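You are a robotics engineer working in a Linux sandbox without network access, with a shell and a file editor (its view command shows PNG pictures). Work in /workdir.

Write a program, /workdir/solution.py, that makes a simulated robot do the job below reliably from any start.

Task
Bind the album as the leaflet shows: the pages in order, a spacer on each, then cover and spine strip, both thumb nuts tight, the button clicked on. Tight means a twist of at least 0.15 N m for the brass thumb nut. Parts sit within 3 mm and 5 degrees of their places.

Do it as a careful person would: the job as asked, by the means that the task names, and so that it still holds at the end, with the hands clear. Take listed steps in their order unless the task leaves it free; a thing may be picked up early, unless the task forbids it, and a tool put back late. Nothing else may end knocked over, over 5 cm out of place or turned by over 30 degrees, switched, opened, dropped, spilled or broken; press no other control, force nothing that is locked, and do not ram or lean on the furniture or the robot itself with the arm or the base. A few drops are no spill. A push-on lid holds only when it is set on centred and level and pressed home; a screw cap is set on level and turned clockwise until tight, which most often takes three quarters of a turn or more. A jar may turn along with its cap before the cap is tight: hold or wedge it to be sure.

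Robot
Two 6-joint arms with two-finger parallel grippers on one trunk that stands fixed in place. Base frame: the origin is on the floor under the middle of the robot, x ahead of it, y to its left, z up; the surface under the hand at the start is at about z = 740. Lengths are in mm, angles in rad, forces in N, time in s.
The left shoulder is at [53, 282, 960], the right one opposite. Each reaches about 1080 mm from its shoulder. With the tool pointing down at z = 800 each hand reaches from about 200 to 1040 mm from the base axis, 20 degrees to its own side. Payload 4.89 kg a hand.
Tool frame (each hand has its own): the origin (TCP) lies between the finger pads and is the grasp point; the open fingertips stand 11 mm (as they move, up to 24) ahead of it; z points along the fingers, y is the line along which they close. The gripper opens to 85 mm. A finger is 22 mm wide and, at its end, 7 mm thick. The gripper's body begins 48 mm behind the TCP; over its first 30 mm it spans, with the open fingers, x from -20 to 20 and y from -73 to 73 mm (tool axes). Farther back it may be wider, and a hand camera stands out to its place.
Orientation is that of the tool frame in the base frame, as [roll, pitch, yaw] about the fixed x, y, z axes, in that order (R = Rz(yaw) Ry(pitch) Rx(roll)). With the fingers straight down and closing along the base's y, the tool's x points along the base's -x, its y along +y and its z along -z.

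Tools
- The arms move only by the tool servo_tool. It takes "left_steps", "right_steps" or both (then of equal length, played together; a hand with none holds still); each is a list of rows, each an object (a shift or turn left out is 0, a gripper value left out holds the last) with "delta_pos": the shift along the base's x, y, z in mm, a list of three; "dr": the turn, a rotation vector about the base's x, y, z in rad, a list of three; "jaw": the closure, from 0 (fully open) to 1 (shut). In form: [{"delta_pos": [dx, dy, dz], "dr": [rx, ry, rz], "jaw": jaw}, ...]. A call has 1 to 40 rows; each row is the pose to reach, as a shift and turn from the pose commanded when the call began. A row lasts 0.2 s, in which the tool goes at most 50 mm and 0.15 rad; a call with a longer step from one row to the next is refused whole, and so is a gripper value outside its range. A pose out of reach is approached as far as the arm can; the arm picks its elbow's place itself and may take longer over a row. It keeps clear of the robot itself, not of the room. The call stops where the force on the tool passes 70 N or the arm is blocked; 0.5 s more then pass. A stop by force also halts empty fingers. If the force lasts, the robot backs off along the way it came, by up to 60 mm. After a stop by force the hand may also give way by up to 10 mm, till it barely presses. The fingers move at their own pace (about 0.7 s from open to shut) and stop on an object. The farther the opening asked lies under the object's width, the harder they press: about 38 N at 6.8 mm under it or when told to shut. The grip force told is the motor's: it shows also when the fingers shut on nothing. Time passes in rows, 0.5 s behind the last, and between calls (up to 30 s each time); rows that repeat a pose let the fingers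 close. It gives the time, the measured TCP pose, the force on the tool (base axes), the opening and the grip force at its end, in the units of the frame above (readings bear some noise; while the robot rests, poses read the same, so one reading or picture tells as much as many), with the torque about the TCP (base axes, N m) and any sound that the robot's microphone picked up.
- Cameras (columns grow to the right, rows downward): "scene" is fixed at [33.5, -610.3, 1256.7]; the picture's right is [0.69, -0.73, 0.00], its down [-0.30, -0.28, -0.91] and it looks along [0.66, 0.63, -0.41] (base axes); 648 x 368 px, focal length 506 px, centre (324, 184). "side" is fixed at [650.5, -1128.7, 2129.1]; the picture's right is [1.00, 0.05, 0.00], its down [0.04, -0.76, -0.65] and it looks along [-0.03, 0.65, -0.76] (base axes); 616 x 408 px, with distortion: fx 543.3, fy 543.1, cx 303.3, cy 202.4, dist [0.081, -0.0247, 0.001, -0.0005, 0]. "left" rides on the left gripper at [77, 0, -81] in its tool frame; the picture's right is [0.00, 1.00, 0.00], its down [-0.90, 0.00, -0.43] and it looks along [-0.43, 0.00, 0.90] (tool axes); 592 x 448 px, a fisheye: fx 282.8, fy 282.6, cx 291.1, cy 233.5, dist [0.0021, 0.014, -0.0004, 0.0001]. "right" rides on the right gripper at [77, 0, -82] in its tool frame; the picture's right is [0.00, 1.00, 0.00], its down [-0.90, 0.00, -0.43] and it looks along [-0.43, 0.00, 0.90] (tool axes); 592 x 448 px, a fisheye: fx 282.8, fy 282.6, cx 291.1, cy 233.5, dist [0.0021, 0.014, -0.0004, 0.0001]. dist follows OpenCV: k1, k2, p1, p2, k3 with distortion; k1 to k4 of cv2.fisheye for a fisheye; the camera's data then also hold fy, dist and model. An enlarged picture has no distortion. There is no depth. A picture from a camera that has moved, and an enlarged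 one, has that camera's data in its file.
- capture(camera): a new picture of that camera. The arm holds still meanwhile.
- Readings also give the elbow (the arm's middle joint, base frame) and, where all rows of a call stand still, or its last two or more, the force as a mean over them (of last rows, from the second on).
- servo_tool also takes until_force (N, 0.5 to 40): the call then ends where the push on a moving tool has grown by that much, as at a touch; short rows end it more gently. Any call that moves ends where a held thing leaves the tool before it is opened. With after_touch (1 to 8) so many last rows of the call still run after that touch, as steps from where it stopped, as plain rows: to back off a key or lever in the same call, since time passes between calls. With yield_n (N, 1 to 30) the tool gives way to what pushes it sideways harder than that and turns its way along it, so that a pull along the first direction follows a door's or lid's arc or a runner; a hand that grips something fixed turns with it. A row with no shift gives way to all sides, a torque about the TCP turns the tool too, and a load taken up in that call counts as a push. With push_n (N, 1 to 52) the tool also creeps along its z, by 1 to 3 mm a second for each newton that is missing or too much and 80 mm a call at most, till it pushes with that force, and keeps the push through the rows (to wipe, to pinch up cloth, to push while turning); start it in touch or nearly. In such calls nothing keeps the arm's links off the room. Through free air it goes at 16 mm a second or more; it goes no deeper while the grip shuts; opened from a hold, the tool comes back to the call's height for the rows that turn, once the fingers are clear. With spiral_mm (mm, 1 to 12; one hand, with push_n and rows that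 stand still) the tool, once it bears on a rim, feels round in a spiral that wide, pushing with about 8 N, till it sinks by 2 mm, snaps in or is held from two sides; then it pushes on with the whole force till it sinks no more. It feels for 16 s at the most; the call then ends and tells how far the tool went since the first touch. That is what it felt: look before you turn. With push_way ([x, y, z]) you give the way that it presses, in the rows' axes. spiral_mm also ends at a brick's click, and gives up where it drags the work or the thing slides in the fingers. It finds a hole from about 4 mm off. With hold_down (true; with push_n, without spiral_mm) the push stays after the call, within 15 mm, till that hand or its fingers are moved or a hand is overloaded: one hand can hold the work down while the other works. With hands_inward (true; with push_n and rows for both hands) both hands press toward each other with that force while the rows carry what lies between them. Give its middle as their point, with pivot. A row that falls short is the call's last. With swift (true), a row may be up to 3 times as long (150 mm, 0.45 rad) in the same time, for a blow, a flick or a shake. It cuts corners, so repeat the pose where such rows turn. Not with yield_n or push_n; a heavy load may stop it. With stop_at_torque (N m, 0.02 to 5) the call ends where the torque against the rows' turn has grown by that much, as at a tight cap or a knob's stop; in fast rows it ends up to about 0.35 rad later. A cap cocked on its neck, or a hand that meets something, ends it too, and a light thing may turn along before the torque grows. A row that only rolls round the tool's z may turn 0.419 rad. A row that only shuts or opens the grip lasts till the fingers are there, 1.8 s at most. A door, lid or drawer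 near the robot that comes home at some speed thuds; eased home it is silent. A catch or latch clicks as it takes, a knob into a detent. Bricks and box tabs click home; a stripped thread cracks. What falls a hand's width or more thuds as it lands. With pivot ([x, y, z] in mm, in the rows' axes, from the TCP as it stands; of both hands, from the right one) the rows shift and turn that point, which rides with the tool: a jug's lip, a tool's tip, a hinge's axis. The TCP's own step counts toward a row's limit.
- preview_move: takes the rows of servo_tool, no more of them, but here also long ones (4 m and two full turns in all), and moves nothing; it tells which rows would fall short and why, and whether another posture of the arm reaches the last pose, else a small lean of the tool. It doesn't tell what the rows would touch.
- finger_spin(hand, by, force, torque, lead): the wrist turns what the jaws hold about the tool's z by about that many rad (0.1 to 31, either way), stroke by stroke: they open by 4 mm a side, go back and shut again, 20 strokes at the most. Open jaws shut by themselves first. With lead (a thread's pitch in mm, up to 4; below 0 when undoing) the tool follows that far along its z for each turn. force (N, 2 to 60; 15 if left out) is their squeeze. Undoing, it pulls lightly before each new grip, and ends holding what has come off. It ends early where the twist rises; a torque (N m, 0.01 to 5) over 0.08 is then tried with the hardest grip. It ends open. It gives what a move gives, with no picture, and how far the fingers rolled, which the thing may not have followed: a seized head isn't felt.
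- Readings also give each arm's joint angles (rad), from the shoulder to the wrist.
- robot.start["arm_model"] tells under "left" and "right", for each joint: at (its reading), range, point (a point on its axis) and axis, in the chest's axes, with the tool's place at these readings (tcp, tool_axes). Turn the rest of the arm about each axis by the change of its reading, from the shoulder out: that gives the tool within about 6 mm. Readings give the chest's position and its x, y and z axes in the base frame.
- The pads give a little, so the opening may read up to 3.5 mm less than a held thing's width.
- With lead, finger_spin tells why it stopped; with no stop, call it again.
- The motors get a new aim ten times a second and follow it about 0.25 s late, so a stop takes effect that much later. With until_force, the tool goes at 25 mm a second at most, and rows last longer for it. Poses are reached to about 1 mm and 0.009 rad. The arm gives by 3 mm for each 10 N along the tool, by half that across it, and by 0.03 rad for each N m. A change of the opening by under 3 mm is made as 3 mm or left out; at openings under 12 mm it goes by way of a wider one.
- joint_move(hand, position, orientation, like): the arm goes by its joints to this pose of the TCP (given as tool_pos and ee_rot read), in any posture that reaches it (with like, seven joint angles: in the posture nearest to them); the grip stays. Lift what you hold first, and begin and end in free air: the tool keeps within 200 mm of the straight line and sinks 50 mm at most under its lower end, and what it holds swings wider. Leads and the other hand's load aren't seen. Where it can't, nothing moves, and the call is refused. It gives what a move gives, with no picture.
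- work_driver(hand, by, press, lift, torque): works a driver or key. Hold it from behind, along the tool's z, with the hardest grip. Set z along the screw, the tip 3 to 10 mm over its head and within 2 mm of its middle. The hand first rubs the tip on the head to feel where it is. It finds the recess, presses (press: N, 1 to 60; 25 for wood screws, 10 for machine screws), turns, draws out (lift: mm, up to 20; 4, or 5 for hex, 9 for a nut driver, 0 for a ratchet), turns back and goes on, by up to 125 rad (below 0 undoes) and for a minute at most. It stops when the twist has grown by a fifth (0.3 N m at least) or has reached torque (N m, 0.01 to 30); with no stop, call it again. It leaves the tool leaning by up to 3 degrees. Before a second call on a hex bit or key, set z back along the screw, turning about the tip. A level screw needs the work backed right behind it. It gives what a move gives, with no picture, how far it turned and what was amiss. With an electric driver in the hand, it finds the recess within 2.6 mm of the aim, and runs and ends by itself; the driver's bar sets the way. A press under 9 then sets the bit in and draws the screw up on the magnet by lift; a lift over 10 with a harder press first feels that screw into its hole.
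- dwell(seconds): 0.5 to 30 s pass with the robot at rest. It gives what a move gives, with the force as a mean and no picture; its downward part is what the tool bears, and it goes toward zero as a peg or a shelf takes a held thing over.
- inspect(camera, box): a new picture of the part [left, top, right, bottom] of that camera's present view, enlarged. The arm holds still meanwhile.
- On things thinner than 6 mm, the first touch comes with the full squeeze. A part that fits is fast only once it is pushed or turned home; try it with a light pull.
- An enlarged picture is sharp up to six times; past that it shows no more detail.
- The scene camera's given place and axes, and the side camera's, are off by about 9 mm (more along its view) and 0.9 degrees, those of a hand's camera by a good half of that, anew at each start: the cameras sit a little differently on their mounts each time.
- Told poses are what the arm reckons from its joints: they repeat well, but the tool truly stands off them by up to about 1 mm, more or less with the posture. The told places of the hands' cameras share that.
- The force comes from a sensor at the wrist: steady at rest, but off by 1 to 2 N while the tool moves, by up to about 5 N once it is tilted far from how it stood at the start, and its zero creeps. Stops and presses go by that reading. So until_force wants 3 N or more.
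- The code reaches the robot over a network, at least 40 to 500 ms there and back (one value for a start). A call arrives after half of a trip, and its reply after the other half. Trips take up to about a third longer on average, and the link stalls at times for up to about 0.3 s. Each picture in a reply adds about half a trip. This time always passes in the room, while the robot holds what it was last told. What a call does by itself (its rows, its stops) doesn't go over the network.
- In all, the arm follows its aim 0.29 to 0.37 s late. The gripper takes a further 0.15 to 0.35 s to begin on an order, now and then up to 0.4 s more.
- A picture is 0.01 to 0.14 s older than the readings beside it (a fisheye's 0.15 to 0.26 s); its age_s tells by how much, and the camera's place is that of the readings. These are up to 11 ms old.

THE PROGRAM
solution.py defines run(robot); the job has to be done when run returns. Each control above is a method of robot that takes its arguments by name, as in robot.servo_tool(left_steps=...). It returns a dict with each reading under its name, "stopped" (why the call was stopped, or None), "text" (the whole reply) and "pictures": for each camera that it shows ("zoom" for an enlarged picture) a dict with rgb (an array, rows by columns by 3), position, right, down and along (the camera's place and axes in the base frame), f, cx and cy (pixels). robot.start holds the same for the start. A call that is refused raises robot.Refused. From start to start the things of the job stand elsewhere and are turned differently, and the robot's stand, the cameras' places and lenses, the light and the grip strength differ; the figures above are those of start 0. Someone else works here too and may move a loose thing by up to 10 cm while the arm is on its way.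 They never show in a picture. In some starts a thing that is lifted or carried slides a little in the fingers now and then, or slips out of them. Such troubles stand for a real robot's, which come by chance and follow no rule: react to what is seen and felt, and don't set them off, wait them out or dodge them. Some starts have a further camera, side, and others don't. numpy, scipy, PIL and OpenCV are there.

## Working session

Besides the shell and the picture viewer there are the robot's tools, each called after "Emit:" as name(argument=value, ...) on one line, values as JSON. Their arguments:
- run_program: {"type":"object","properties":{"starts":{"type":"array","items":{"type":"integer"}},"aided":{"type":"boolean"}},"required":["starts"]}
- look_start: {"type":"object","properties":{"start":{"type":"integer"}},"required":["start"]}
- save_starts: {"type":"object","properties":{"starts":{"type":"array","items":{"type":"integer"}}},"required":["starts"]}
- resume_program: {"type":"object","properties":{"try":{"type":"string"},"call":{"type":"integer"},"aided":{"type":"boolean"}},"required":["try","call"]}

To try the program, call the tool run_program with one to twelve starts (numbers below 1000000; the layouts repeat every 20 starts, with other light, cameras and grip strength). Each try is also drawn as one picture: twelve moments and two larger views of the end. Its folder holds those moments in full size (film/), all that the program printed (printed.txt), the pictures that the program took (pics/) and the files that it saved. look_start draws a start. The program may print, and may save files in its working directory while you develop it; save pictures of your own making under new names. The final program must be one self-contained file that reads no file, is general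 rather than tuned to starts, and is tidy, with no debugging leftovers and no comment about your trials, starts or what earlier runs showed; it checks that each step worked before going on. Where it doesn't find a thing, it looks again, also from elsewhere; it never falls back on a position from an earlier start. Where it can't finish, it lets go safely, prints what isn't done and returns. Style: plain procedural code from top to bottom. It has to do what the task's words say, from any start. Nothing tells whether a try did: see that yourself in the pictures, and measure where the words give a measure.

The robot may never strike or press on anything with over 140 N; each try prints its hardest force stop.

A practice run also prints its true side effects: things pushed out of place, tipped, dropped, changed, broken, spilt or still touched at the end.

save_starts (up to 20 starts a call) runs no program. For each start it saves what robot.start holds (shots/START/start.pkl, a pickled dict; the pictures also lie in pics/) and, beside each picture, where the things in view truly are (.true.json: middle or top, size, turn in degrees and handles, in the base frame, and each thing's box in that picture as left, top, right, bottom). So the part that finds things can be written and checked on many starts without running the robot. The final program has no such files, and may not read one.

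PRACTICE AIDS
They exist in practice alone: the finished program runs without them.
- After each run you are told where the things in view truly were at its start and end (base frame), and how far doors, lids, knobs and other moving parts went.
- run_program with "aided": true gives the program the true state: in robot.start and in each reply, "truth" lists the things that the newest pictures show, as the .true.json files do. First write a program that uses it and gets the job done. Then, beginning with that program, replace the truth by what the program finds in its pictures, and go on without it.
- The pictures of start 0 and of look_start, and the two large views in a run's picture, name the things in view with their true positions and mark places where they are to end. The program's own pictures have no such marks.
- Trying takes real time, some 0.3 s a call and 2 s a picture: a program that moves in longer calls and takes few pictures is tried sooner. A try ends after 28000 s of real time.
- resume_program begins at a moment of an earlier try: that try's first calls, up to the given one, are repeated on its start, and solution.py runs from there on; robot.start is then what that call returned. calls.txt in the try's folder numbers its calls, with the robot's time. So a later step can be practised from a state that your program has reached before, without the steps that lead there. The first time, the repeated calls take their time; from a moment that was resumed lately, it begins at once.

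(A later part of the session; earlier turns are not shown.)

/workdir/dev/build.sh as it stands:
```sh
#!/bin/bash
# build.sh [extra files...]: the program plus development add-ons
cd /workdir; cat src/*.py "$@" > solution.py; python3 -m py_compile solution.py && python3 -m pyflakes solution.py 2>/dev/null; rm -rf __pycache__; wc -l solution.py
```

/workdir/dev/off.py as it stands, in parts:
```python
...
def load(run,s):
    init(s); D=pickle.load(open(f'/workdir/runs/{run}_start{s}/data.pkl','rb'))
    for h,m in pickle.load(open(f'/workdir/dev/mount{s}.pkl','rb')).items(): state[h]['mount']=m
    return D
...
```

Emit:
run_program(starts=[60,61,62,63,64,65,66,67,68,69])

```text
start 60: the program ran to its end; ended at 1115 s after 500 calls; force stops 0; side effects: none; picture: runs/032_start60/film.png
truly, at the start (base frame, mm): green album page middle [733.0, 295.0, 762.0], turned -90.0 degrees; kraft spacer middle [733.0, -280.0, 761.0], turned -90.0 degrees; pink album page middle [628.0, 95.0, 762.0], turned -90.0 degrees; kraft spacer middle [733.0, -327.0, 761.0], turned -90.0 degrees; yellow album page middle [761.0, 145.0, 762.0], turned -90.0 degrees; kraft spacer middle [733.0, -374.0, 761.0], turned -90.0 degrees; blue album page middle [628.0, 195.0, 762.0], turned -90.0 degrees; kraft spacer middle [761.0, -233.0, 761.0], turned -90.0 degrees; album front cover middle [628.0, -155.0, 764.0], turned -90.0 degrees; red spine strip middle [628.0, -230.0, 760.0], turned -90.0 degrees; brass thumb nut middle [801.0, -122.0, 755.0], turned 110.0 degrees; brass thumb nut middle [755.0, 46.0, 755.0], turned -136.0 degrees; ivory cover button middle [799.0, 51.0, 755.0], turned 36.0 degrees; album back cover middle [603.0, -30.0, 783.0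], turned -90.0 degrees; album project board middle [673.0, -30.0, 752.0], turned -90.0 degrees; album leaflet middle [947.0, -58.0, 873.0], turned -91.0 degrees
truly, at the end (base frame, mm): green album page middle [603.0, -30.0, 767.0], turned -91.0 degrees; kraft spacer middle [603.0, -11.0, 781.0], turned -90.0 degrees; pink album page middle [602.0, -30.0, 774.0], turned -90.0 degrees; kraft spacer middle [603.0, -11.0, 775.0], turned -90.0 degrees; yellow album page middle [602.0, -29.0, 780.0], turned -91.0 degrees; kraft spacer middle [603.0, -11.0, 768.0], turned -90.0 degrees; blue album page middle [602.0, -29.0, 786.0], turned -91.0 degrees; kraft spacer middle [602.0, -11.0, 788.0], turned -91.0 degrees; album front cover middle [602.0, -30.0, 795.0], turned -91.0 degrees; red spine strip middle [602.0, -11.0, 794.0], turned -91.0 degrees; brass thumb nut middle [563.0, -10.0, 802.0], turned 36.0 degrees; brass thumb nut middle [643.0, -12.0, 802.0], turned 158.0 degrees; ivory cover button middle [597.0, -38.0, 799.0], turned -57.0 degrees; album project board middle [673.0, -30.0, 752.0], turned -90.0 degrees; album back cover middle [603.0, -30.0, 783.0], turned -91.0 degrees; album leaflet middle [947.0, -58.0, 873.0], turned -91.0 degrees
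The album is bound.

start 61: the program ran to its end; ended at 1142 s after 529 calls; force stops 0; side effects: none; picture: runs/032_start61/film.png
truly, at the start (base frame, mm): green album page middle [683.0, 295.0, 762.0], turned -90.0 degrees; kraft spacer middle [683.0, -280.0, 761.0], turned -90.0 degrees; pink album page middle [578.0, 95.0, 762.0], turned -90.0 degrees; kraft spacer middle [683.0, -327.0, 761.0], turned -90.0 degrees; yellow album page middle [711.0, 145.0, 762.0], turned -90.0 degrees; kraft spacer middle [683.0, -374.0, 761.0], turned -90.0 degrees; blue album page middle [578.0, 195.0, 762.0], turned -90.0 degrees; kraft spacer middle [711.0, -233.0, 761.0], turned -90.0 degrees; album front cover middle [578.0, -155.0, 764.0], turned -90.0 degrees; red spine strip middle [578.0, -230.0, 760.0], turned -90.0 degrees; brass thumb nut middle [745.0, 45.0, 755.0], turned -15.0 degrees; brass thumb nut middle [718.0, 86.0, 755.0], turned -10.0 degrees; ivory cover button middle [610.0, 41.0, 755.0], turned -19.0 degrees; album back cover middle [553.0, -30.0, 783.0], turned -90.0 degrees; album project board middle [623.0, -30.0, 752.0], turned -90.0 degrees; album leaflet middle [899.0, 15.0, 873.0], turned -91.0 degrees
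truly, at the end (base frame, mm): green album page middle [553.0, -30.0, 767.0], turned -91.0 degrees; kraft spacer middle [553.0, -11.0, 768.0], turned -91.0 degrees; pink album page middle [553.0, -30.0, 774.0], turned -91.0 degrees; kraft spacer middle [553.0, -12.0, 781.0], turned -91.0 degrees; yellow album page middle [553.0, -30.0, 780.0], turned -91.0 degrees; kraft spacer middle [553.0, -11.0, 775.0], turned -91.0 degrees; blue album page middle [553.0, -30.0, 786.0], turned -91.0 degrees; kraft spacer middle [553.0, -11.0, 788.0], turned -91.0 degrees; album front cover middle [552.0, -30.0, 795.0], turned -91.0 degrees; red spine strip middle [552.0, -11.0, 794.0], turned -91.0 degrees; brass thumb nut middle [513.0, -11.0, 802.0], turned -120.0 degrees; brass thumb nut middle [593.0, -12.0, 802.0], turned -101.0 degrees; ivory cover button middle [547.0, -38.0, 799.0], turned -154.0 degrees; album project board middle [623.0, -30.0, 752.0], turned -90.0 degrees; album back cover middle [553.0, -30.0, 783.0], turned -91.0 degrees; album leaflet middle [899.0, 15.0, 873.0], turned -91.0 degrees
The album is bound.

start 62: the program ran to its end; ended at 1050 s after 486 calls; force stops 0; side effects: none; picture: runs/032_start62/film.png
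truly, at the start (base frame, mm): green album page middle [683.0, 295.0, 762.0], turned -90.0 degrees; kraft spacer middle [683.0, -280.0, 761.0], turned -90.0 degrees; pink album page middle [578.0, 95.0, 762.0], turned -90.0 degrees; kraft spacer middle [683.0, -327.0, 761.0], turned -90.0 degrees; yellow album page middle [711.0, 145.0, 762.0], turned -90.0 degrees; kraft spacer middle [683.0, -374.0, 761.0], turned -90.0 degrees; blue album page middle [578.0, 195.0, 762.0], turned -90.0 degrees; kraft spacer middle [711.0, -233.0, 761.0], turned -90.0 degrees; album front cover middle [578.0, -155.0, 764.0], turned -90.0 degrees; red spine strip middle [578.0, -230.0, 760.0], turned -90.0 degrees; brass thumb nut middle [655.0, -32.0, 755.0], turned -43.0 degrees; brass thumb nut middle [722.0, 89.0, 755.0], turned -161.0 degrees; ivory cover button middle [767.0, 33.0, 755.0], turned 89.0 degrees; album back cover middle [553.0, -30.0, 783.0], turned -90.0 degrees; album project board middle [623.0, -30.0, 752.0], turned -90.0 degrees
truly, at the end (base frame, mm): green album page middle [553.0, -30.0, 767.0], turned -91.0 degrees; kraft spacer middle [552.0, -11.0, 775.0], turned -91.0 degrees; pink album page middle [553.0, -30.0, 774.0], turned -91.0 degrees; kraft spacer middle [553.0, -11.0, 768.0], turned -91.0 degrees; yellow album page middle [553.0, -29.0, 780.0], turned -91.0 degrees; kraft spacer middle [553.0, -11.0, 781.0], turned -91.0 degrees; blue album page middle [552.0, -30.0, 786.0], turned -91.0 degrees; kraft spacer middle [552.0, -11.0, 788.0], turned -91.0 degrees; album front cover middle [552.0, -30.0, 795.0], turned -91.0 degrees; red spine strip middle [552.0, -11.0, 794.0], turned -91.0 degrees; brass thumb nut middle [513.0,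 -10.0, 802.0], turned -134.0 degrees; brass thumb nut middle [593.0, -11.0, 802.0], turned 132.0 degrees; ivory cover button middle [547.0, -38.0, 799.0], turned 89.0 degrees; album project board middle [623.0, -30.0, 752.0], turned -90.0 degrees; album back cover middle [553.0, -30.0, 783.0], turned -91.0 degrees; album leaflet middle [893.0, -30.0, 873.0], turned -90.0 degrees
The album is bound.

start 63: the program ran to its end; ended at 1044 s after 488 calls; force stops 0; side effects: none; picture: runs/032_start63/film.png
truly, at the start (base frame, mm): green album page middle [733.0, 295.0, 762.0], turned -90.0 degrees; kraft spacer middle [733.0, -280.0, 761.0], turned -90.0 degrees; pink album page middle [628.0, 95.0, 762.0], turned -90.0 degrees; kraft spacer middle [733.0, -327.0, 761.0], turned -90.0 degrees; yellow album page middle [761.0, 145.0, 762.0], turned -90.0 degrees; kraft spacer middle [733.0, -374.0, 761.0], turned -90.0 degrees; blue album page middle [628.0, 195.0, 762.0], turned -90.0 degrees; kraft spacer middle [761.0, -233.0, 761.0], turned -90.0 degrees; album front cover middle [628.0, -155.0, 764.0], turned -90.0 degrees; red spine strip middle [628.0, -230.0, 760.0], turned -90.0 degrees; brass thumb nut middle [738.0, -43.0, 755.0], turned -76.0 degrees; brass thumb nut middle [811.0, -65.0, 755.0], turned -9.0 degrees; ivory cover button middle [714.0, 24.0, 755.0], turned -115.0 degrees; album project board middle [673.0, -30.0, 752.0], turned -90.0 degrees; album back cover middle [603.0, -30.0, 783.0], turned -90.0 degrees
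truly, at the end (base frame, mm): green album page middle [602.0, -29.0, 767.0], turned -91.0 degrees; kraft spacer middle [603.0, -11.0, 775.0], turned -90.0 degrees; pink album page middle [602.0, -30.0, 774.0], turned -91.0 degrees; kraft spacer middle [603.0, -11.0, 781.0], turned -91.0 degrees; yellow album page middle [602.0, -30.0, 780.0], turned -90.0 degrees; kraft spacer middle [603.0, -11.0, 768.0], turned -91.0 degrees; blue album page middle [602.0, -30.0, 787.0], turned -90.0 degrees; kraft spacer middle [602.0, -11.0, 788.0], turned -90.0 degrees; album front cover middle [602.0, -30.0, 795.0], turned -90.0 degrees; red spine strip middle [602.0, -11.0, 794.0], turned -91.0 degrees; brass thumb nut middle [643.0, -11.0, 802.0], turned -158.0 degrees; brass thumb nut middle [563.0, -10.0, 802.0], turned -97.0 degrees; ivory cover button middle [597.0, -38.0, 799.0], turned 154.0 degrees; album project board middle [673.0, -30.0, 752.0], turned -90.0 degrees; album back cover middle [603.0, -30.0, 783.0], turned -91.0 degrees; album leaflet middle [943.0, -30.0, 873.0], turned -90.0 degrees
The album is bound.

start 64: the program ran to its end; ended at 1221 s after 530 calls; force stops 0; side effects: none; picture: runs/032_start64/film.png
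truly, at the start (base frame, mm): green album page middle [783.0, 295.0, 762.0], turned -90.0 degrees; kraft spacer middle [783.0, -280.0, 761.0], turned -90.0 degrees; pink album page middle [678.0, 95.0, 762.0], turned -90.0 degrees; kraft spacer middle [783.0, -327.0, 761.0], turned -90.0 degrees; yellow album page middle [811.0, 145.0, 762.0], turned -90.0 degrees; kraft spacer middle [783.0, -374.0, 761.0], turned -90.0 degrees; blue album page middle [678.0, 195.0, 762.0], turned -90.0 degrees; kraft spacer middle [811.0, -233.0, 761.0], turned -90.0 degrees; album front cover middle [678.0, -155.0, 764.0], turned -90.0 degrees; red spine strip middle [678.0, -230.0, 760.0], turned -90.0 degrees; brass thumb nut middle [780.0, -153.0, 755.0], turned -92.0 degrees; brass thumb nut middle [855.0, -50.0, 755.0], turned -24.0 degrees; ivory cover button middle [764.0, 88.0, 755.0], turned -6.0 degrees; album back cover middle [653.0, -30.0, 783.0], turned -90.0 degrees; album project board middle [723.0, -30.0, 752.0], turned -90.0 degrees
truly, at the end (base frame, mm): green album page middle [653.0, -30.0, 767.0], turned -90.0 degrees; kraft spacer middle [653.0, -11.0, 775.0], turned -90.0 degrees; pink album page middle [653.0, -30.0, 774.0], turned -90.0 degrees; kraft spacer middle [653.0, -11.0, 768.0], turned -90.0 degrees; yellow album page middle [653.0, -30.0, 780.0], turned -90.0 degrees; kraft spacer middle [653.0, -11.0, 781.0], turned -90.0 degrees; blue album page middle [652.0, -30.0, 786.0], turned -90.0 degrees; kraft spacer middle [652.0, -10.0, 788.0], turned -90.0 degrees; album front cover middle [652.0, -29.0, 795.0], turned -90.0 degrees; red spine strip middle [653.0, -10.0, 794.0], turned -90.0 degrees; brass thumb nut middle [693.0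, -11.0, 802.0], turned -159.0 degrees; brass thumb nut middle [613.0, -10.0, 802.0], turned -94.0 degrees; ivory cover button middle [647.0, -37.0, 799.0], turned -97.0 degrees; album project board middle [723.0, -30.0, 752.0], turned -90.0 degrees; album back cover middle [653.0, -30.0, 783.0], turned -91.0 degrees; album leaflet middle [995.0, -22.0, 873.0], turned -89.0 degrees
The album is bound.

start 65: the program ran to its end; ended at 1112 s after 513 calls; force stops 0; side effects: none; picture: runs/032_start65/film.png
truly, at the start (base frame, mm): green album page middle [683.0, 295.0, 762.0], turned -90.0 degrees; kraft spacer middle [683.0, -280.0, 761.0], turned -90.0 degrees; pink album page middle [578.0, 95.0, 762.0], turned -90.0 degrees; kraft spacer middle [683.0, -327.0, 761.0], turned -90.0 degrees; yellow album page middle [711.0, 145.0, 762.0], turned -90.0 degrees; kraft spacer middle [683.0, -374.0, 761.0], turned -90.0 degrees; blue album page middle [578.0, 195.0, 762.0], turned -90.0 degrees; kraft spacer middle [711.0, -233.0, 761.0], turned -90.0 degrees; album front cover middle [578.0, -155.0, 764.0], turned -90.0 degrees; red spine strip middle [578.0, -230.0, 760.0], turned -90.0 degrees; brass thumb nut middle [672.0, -117.0, 755.0], turned 89.0 degrees; brass thumb nut middle [596.0, 25.0, 755.0], turned 179.0 degrees; ivory cover button middle [763.0, -82.0, 755.0], turned 2.0 degrees; album back cover middle [553.0, -30.0, 783.0], turned -90.0 degrees; album project board middle [623.0, -30.0, 752.0], turned -90.0 degrees
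truly, at the end (base frame, mm): green album page middle [552.0, -31.0, 767.0], turned -90.0 degrees; kraft spacer middle [553.0, -11.0, 768.0], turned -90.0 degrees; pink album page middle [553.0, -30.0, 774.0], turned -90.0 degrees; kraft spacer middle [553.0, -11.0, 781.0], turned -90.0 degrees; yellow album page middle [552.0, -30.0, 780.0], turned -90.0 degrees; kraft spacer middle [552.0, -11.0, 775.0], turned -90.0 degrees; blue album page middle [552.0, -31.0, 786.0], turned -90.0 degrees; kraft spacer middle [552.0, -11.0, 788.0], turned -90.0 degrees; album front cover middle [552.0, -30.0, 795.0], turned -90.0 degrees; red spine strip middle [552.0, -12.0, 794.0], turned -90.0 degrees; brass thumb nut middle [592.0, -12.0, 802.0], turned 7.0 degrees; brass thumb nut middle [512.0, -12.0, 802.0], turned -175.0 degrees; ivory cover button middle [547.0, -38.0, 799.0], turned 107.0 degrees; album project board middle [623.0, -30.0, 752.0], turned -90.0 degrees; album back cover middle [552.0, -31.0, 783.0], turned -90.0 degrees; album leaflet middle [897.0, -44.0, 873.0], turned -91.0 degrees
The album is bound.

start 66: the program ran to its end; ended at 1087 s after 506 calls; force stops 0; side effects: none; picture: runs/032_start66/film.png
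truly, at the start (base frame, mm): green album page middle [683.0, 295.0, 762.0], turned -90.0 degrees; kraft spacer middle [683.0, -280.0, 761.0], turned -90.0 degrees; pink album page middle [578.0, 95.0, 762.0], turned -90.0 degrees; kraft spacer middle [683.0, -327.0, 761.0], turned -90.0 degrees; yellow album page middle [711.0, 145.0, 762.0], turned -90.0 degrees; kraft spacer middle [683.0, -374.0, 761.0], turned -90.0 degrees; blue album page middle [578.0, 195.0, 762.0], turned -90.0 degrees; kraft spacer middle [711.0, -233.0, 761.0], turned -90.0 degrees; album front cover middle [578.0, -155.0, 764.0], turned -90.0 degrees; red spine strip middle [578.0, -230.0, 760.0], turned -90.0 degrees; brass thumb nut middle [716.0, -186.0, 755.0], turned 120.0 degrees; brass thumb nut middle [750.0, -12.0, 755.0], turned -175.0 degrees; ivory cover button middle [688.0, -6.0, 755.0], turned 150.0 degrees; album back cover middle [553.0, -30.0, 783.0], turned -90.0 degrees; album project board middle [623.0, -30.0, 752.0], turned -90.0 degrees; album leaflet middle [893.0, -30.0, 873.0], turned -90.0 degrees
truly, at the end (base frame, mm): green album page middle [553.0, -30.0, 767.0], turned -90.0 degrees; kraft spacer middle [553.0, -11.0, 781.0], turned -91.0 degrees; pink album page middle [553.0, -30.0, 774.0], turned -91.0 degrees; kraft spacer middle [553.0, -11.0, 775.0], turned -91.0 degrees; yellow album page middle [553.0, -29.0, 780.0], turned -91.0 degrees; kraft spacer middle [554.0, -11.0, 768.0], turned -91.0 degrees; blue album page middle [552.0, -30.0, 786.0], turned -91.0 degrees; kraft spacer middle [553.0, -11.0, 788.0], turned -91.0 degrees; album front cover middle [552.0, -30.0, 795.0], turned -91.0 degrees; red spine strip middle [553.0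, -11.0, 794.0], turned -91.0 degrees; brass thumb nut middle [593.0, -12.0, 802.0], turned 25.0 degrees; brass thumb nut middle [513.0, -10.0, 802.0], turned 89.0 degrees; ivory cover button middle [547.0, -38.0, 799.0], turned 62.0 degrees; album project board middle [623.0, -30.0, 752.0], turned -90.0 degrees; album back cover middle [553.0, -30.0, 783.0], turned -91.0 degrees; album leaflet middle [893.0, -30.0, 873.0], turned -90.0 degrees
The album is bound.

start 67: the program ran to its end; ended at 1251 s after 492 calls; force stops 0; side effects: none; picture: runs/032_start67/film.png
truly, at the start (base frame, mm): green album page middle [683.0, 295.0, 762.0], turned -90.0 degrees; kraft spacer middle [683.0, -280.0, 761.0], turned -90.0 degrees; pink album page middle [578.0, 95.0, 762.0], turned -90.0 degrees; kraft spacer middle [683.0, -327.0, 761.0], turned -90.0 degrees; yellow album page middle [711.0, 145.0, 762.0], turned -90.0 degrees; kraft spacer middle [683.0, -374.0, 761.0], turned -90.0 degrees; blue album page middle [578.0, 195.0, 762.0], turned -90.0 degrees; kraft spacer middle [711.0, -233.0, 761.0], turned -90.0 degrees; album front cover middle [578.0, -155.0, 764.0], turned -90.0 degrees; red spine strip middle [578.0, -230.0, 760.0], turned -90.0 degrees; brass thumb nut middle [722.0, -97.0, 755.0], turned -56.0 degrees; brass thumb nut middle [686.0, -30.0, 755.0], turned 178.0 degrees; ivory cover button middle [729.0, 32.0, 755.0], turned 30.0 degrees; album leaflet middle [895.0, -15.0, 873.0], turned -90.0 degrees; album project board middle [623.0, -30.0, 752.0], turned -90.0 degrees; album back cover middle [553.0, -30.0, 783.0], turned -90.0 degrees
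truly, at the end (base frame, mm): green album page middle [553.0, -30.0, 767.0], turned -91.0 degrees; kraft spacer middle [553.0, -11.0, 781.0], turned -90.0 degrees; pink album page middle [552.0, -29.0, 774.0], turned -91.0 degrees; kraft spacer middle [553.0, -10.0, 775.0], turned -91.0 degrees; yellow album page middle [553.0, -30.0, 780.0], turned -90.0 degrees; kraft spacer middle [552.0, -11.0, 768.0], turned -91.0 degrees; blue album page middle [552.0, -30.0, 786.0], turned -90.0 degrees; kraft spacer middle [553.0, -11.0, 788.0], turned -91.0 degrees; album front cover middle [552.0, -30.0, 795.0], turned -91.0 degrees; red spine strip middle [552.0, -11.0, 794.0], turned -90.0 degrees; brass thumb nut middle [593.0, -12.0, 802.0], turned -122.0 degrees; brass thumb nut middle [513.0, -10.0, 802.0], turned 88.0 degrees; ivory cover button middle [547.0, -38.0, 799.0], turned -60.0 degrees; album project board middle [623.0, -30.0, 752.0], turned -90.0 degrees; album back cover middle [553.0, -30.0, 783.0], turned -91.0 degrees; album leaflet middle [895.0, -15.0, 873.0], turned -90.0 degrees
The album is bound.

start 68: the program ran to its end; ended at 1019 s after 472 calls; force stops 0; side effects: none; picture: runs/032_start68/film.png
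truly, at the start (base frame, mm): green album page middle [683.0, 295.0, 762.0], turned -90.0 degrees; kraft spacer middle [683.0, -280.0, 761.0], turned -90.0 degrees; pink album page middle [578.0, 95.0, 762.0], turned -90.0 degrees; kraft spacer middle [683.0, -327.0, 761.0], turned -90.0 degrees; yellow album page middle [711.0, 145.0, 762.0], turned -90.0 degrees; kraft spacer middle [683.0, -374.0, 761.0], turned -90.0 degrees; blue album page middle [578.0, 195.0, 762.0], turned -90.0 degrees; kraft spacer middle [711.0, -233.0, 761.0], turned -90.0 degrees; album front cover middle [578.0, -155.0, 764.0], turned -90.0 degrees; red spine strip middle [578.0, -230.0, 760.0], turned -90.0 degrees; brass thumb nut middle [719.0, -193.0, 755.0], turned 102.0 degrees; brass thumb nut middle [656.0, -73.0, 755.0], turned 180.0 degrees; ivory cover button middle [714.0, -38.0, 755.0], turned 33.0 degrees; album back cover middle [553.0, -30.0, 783.0], turned -90.0 degrees; album project board middle [623.0, -30.0, 752.0], turned -90.0 degrees
truly, at the end (base frame, mm): green album page middle [552.0, -31.0, 767.0], turned -90.0 degrees; kraft spacer middle [552.0, -11.0, 775.0], turned -90.0 degrees; pink album page middle [552.0, -30.0, 774.0], turned -90.0 degrees; kraft spacer middle [552.0, -12.0, 768.0], turned -90.0 degrees; yellow album page middle [552.0, -30.0, 780.0], turned -90.0 degrees; kraft spacer middle [552.0, -12.0, 781.0], turned -90.0 degrees; blue album page middle [552.0, -31.0, 786.0], turned -90.0 degrees; kraft spacer middle [551.0, -12.0, 788.0], turned -90.0 degrees; album front cover middle [551.0, -31.0, 795.0], turned -90.0 degrees; red spine strip middle [552.0, -12.0, 794.0], turned -90.0 degrees; brass thumb nut middle [592.0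, -12.0, 802.0], turned 26.0 degrees; brass thumb nut middle [512.0, -12.0, 802.0], turned 101.0 degrees; ivory cover button middle [546.0, -39.0, 799.0], turned 94.0 degrees; album project board middle [623.0, -30.0, 752.0], turned -90.0 degrees; album back cover middle [552.0, -31.0, 783.0], turned -90.0 degrees; album leaflet middle [893.0, -30.0, 873.0], turned -90.0 degrees
The album is bound.

start 69: the program ran to its end; ended at 977 s after 501 calls; force stops 0; side effects: none; picture: runs/032_start69/film.png
truly, at the start (base frame, mm): green album page middle [683.0, 295.0, 762.0], turned -90.0 degrees; kraft spacer middle [683.0, -280.0, 761.0], turned -90.0 degrees; pink album page middle [578.0, 95.0, 762.0], turned -90.0 degrees; kraft spacer middle [683.0, -327.0, 761.0], turned -90.0 degrees; yellow album page middle [711.0, 145.0, 762.0], turned -90.0 degrees; kraft spacer middle [683.0, -374.0, 761.0], turned -90.0 degrees; blue album page middle [578.0, 195.0, 762.0], turned -90.0 degrees; kraft spacer middle [711.0, -233.0, 761.0], turned -90.0 degrees; album front cover middle [578.0, -155.0, 764.0], turned -90.0 degrees; red spine strip middle [578.0, -230.0, 760.0], turned -90.0 degrees; brass thumb nut middle [655.0, -51.0, 755.0], turned 120.0 degrees; brass thumb nut middle [751.0, -114.0, 755.0], turned -152.0 degrees; ivory cover button middle [671.0, -192.0, 755.0], turned 67.0 degrees; album back cover middle [553.0, -30.0, 783.0], turned -90.0 degrees; album project board middle [623.0, -30.0, 752.0], turned -90.0 degrees
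truly, at the end (base frame, mm): green album page middle [552.0, -29.0, 767.0], turned -90.0 degrees; kraft spacer middle [553.0, -10.0, 768.0], turned -90.0 degrees; pink album page middle [552.0, -30.0, 774.0], turned -90.0 degrees; kraft spacer middle [553.0, -10.0, 781.0], turned -90.0 degrees; yellow album page middle [553.0, -30.0, 780.0], turned -90.0 degrees; kraft spacer middle [553.0, -11.0, 775.0], turned -90.0 degrees; blue album page middle [552.0, -30.0, 786.0], turned -90.0 degrees; kraft spacer middle [552.0, -11.0, 788.0], turned -90.0 degrees; album front cover middle [551.0, -30.0, 795.0], turned -90.0 degrees; red spine strip middle [552.0, -11.0, 794.0], turned -90.0 degrees; brass thumb nut middle [592.0, -11.0, 802.0], turned 47.0 degrees; brass thumb nut middle [512.0, -10.0, 802.0], turned 108.0 degrees; ivory cover button middle [546.0, -38.0, 799.0], turned 157.0 degrees; album leaflet middle [895.0, -100.0, 873.0], turned -90.0 degrees; album project board middle [623.0, -30.0, 752.0], turned -90.0 degrees; album back cover middle [552.0, -29.0, 783.0], turned -90.0 degrees
The album is bound.
```

```bash
cd /workdir; cp solution.py /tmp/solution_032.py; cp -r src /tmp/src_032; ls runs/032_start60 runs/032_start60/film | head -40; head -5 runs/032_start60/calls.txt | cut -c1-300; grep -n "finger_spin" -A4 runs/032_start60/calls.txt | cut -c1-300 | head -30; ls runs/032_start60/pics | head; ls runs/032_start60/pics | wc -l; df -h /workdir | tail -1
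```

```text
runs/032_start60:
calls.txt
film
film.png
pics
printed.txt
solution.py

runs/032_start60/film:
00_0s.png
01_52s.png
02_85s.png
03_124s.png
04_177s.png
05_245s.png
06_308s.png
07_426s.png
08_586s.png
09_846s.png
10_975s.png
11_1115s.png
1 0.2 s capture
2 0.6 s capture
3 2.5 s servo_tool
4 4.5 s servo_tool
5 4.8 s capture
357:357 659.7 s finger_spin
358-358 660.0 s inspect
359-359 661.2 s servo_tool
360:360 722.6 s finger_spin
361-361 722.9 s inspect
362-362 724.1 s servo_tool
363:363 760.0 s finger_spin
364-364 760.3 s inspect
365-365 762.1 s servo_tool
366-366 764.3 s servo_tool
367-367 765.4 s servo_tool
--
426:426 911.8 s finger_spin
427-427 912.1 s inspect
428-428 913.4 s servo_tool
429:429 975.3 s finger_spin
430-430 975.7 s inspect
431-431 976.9 s servo_tool
432:432 1012.7 s finger_spin
433-433 1013.0 s inspect
434-434 1014.6 s servo_tool
435-435 1016.7 s servo_tool
436-436 1017.8 s servo_tool
000_left.json
000_left.png
000_right.json
000_right.png
000_scene.json
000_scene.png
000_side.json
000_side.png
001_left.json
001_left.png
270
/dev/vda        252G   13G   70G  15% /
```

View /workdir/runs/032_start64/film.png

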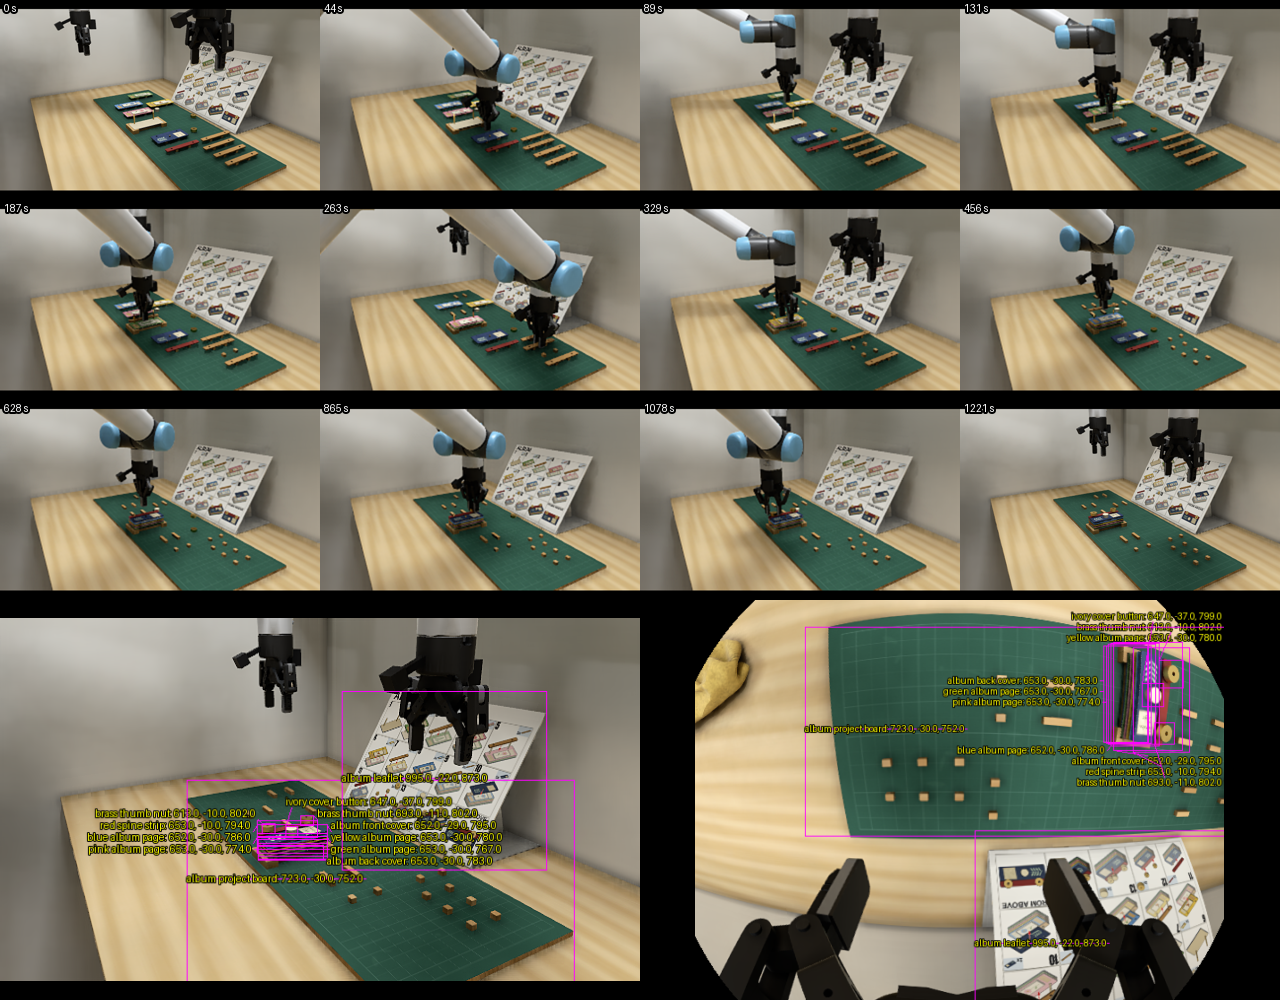

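```bash
cd /workdir; python3 - <<'E'
import cv2, numpy as np, glob
T=[]
for s in range(60,70):
    im=cv2.imread(f'runs/032_start{s}/pics/000_scene.png')
    import json
    J=json.load(open(f'runs/032_start{s}/pics/000_scene.json'))
    print(s, im.shape, sorted(glob.glob(f'runs/032_start{s}/pics/*.png'))[-3:][-1], len(glob.glob(f'runs/032_start{s}/pics/*.png')))
E
ls dev; ls shots | tr '\n' ' '; cat runs/032_start60/pics/000_left.json | head -c 600
```

```text
60 (368, 648, 3) runs/032_start60/pics/549_zoom.png 135
61 (368, 648, 3) runs/032_start61/pics/577_zoom.png 134
62 (368, 648, 3) runs/032_start62/pics/532_zoom.png 129
63 (368, 648, 3) runs/032_start63/pics/535_zoom.png 130
64 (368, 648, 3) runs/032_start64/pics/581_zoom.png 146
65 (368, 648, 3) runs/032_start65/pics/562_zoom.png 133
66 (368, 648, 3) runs/032_start66/pics/554_zoom.png 132
67 (368, 648, 3) runs/032_start67/pics/547_zoom.png 138
68 (368, 648, 3) runs/032_start68/pics/519_zoom.png 129
69 (368, 648, 3) runs/032_start69/pics/548_zoom.png 128
align.py
base.py
build.sh
cam.py
debug.py
drops.py
edit.py
gr.py
head.py
mkresume.py
mont.py
mount0.pkl
mount11.pkl
mount2.pkl
mount9.pkl
nuts.py
off.py
rep.py
s.sh
see.py
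small.py
stage1.py
tally.py
0 1 10 11 12 13 14 15 16 17 18 19 2 3 4 5 6 7 8 9 {"position": [609.1, 301.8, 1109.3], "right": [0.0003, 1.0, -0.0016], "down": [0.9015, 0.0005, 0.4329], "along": [0.4329, -0.0016, -0.9015], "f": 282.8, "cx": 291.1, "cy": 233.5, "fy": 282.6, "dist": [0.0021, 0.014, -0.0004, 0.0001], "model": "fisheye", "age_s": 0.243}
```

```bash
cd /workdir; python3 - <<'E'
import cv2, numpy as np, glob, json
T=[]
for s in range(20):
    p=glob.glob(f'shots/{s}/pics/*scene.png')[0]
    im=cv2.imread(p); J=json.load(open(p[:-4]+'.json'))
    L=None
    for t in glob.glob(f'shots/{s}/pics/*.true.json'):
        D=json.load(open(t)); D=D if isinstance(D,list) else D.get('things',D)
        for x in D:
            if 'leaflet' in x['name']: L=np.array(x['centre'],float)
            if 'back cover' in x['name']: B=np.array(x['centre'],float)
    if L is None: L=np.array([B[0]+340,B[1],873.])
    u,v=np.meshgrid(np.linspace(190,-190,320),np.linspace(155,-155,260))
    P=L+u[...,None]*np.array([0,1,0])+v[...,None]*np.array([0.5,0,0.866])
    d=P-np.array(J['position']); z=d@np.array(J['along'])
    mx=J['cx']+J['f']*(d@np.array(J['right']))/z; my=J['cy']+J['f']*(d@np.array(J['down']))/z
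    o=cv2.remap(im,np.float32(mx),np.float32(my),cv2.INTER_CUBIC)
    o=np.float32(o); w=np.percentile(o.reshape(-1,3),80,axis=0); o=np.uint8(np.clip(o/w*235,0,255))
    h=cv2.cvtColor(o,cv2.COLOR_BGR2HSV); h[...,1]=np.clip(h[...,1]*1.8,0,255); o=cv2.cvtColor(h,cv2.COLOR_HSV2BGR)
    cv2.putText(o,str(s),(2,20),0,0.7,(0,0,255),2); T.append(o)
cv2.imwrite('/tmp/leaflets.png',np.vstack([np.hstack(T[i:i+5]) for i in range(0,20,5)]))
E
```

```text
(no output)
```

View /tmp/leaflets.png

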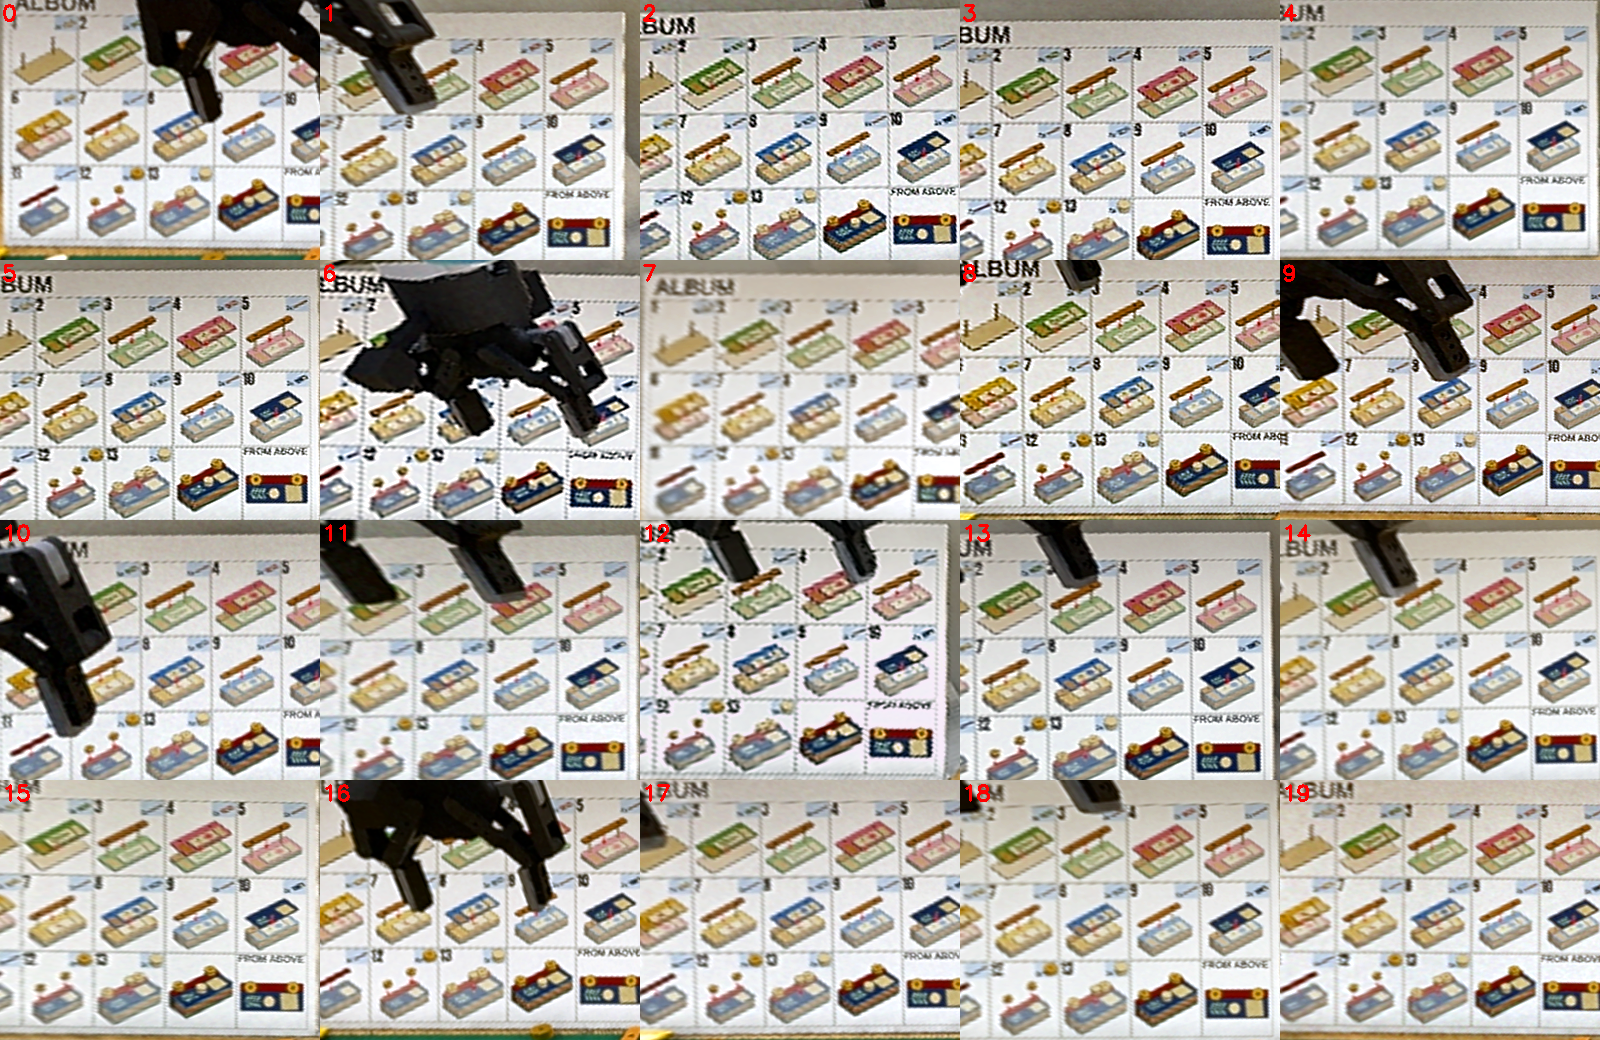

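```bash
cd /workdir; dev/build.sh dev/debug.py
```

```text
1542 solution.py
```

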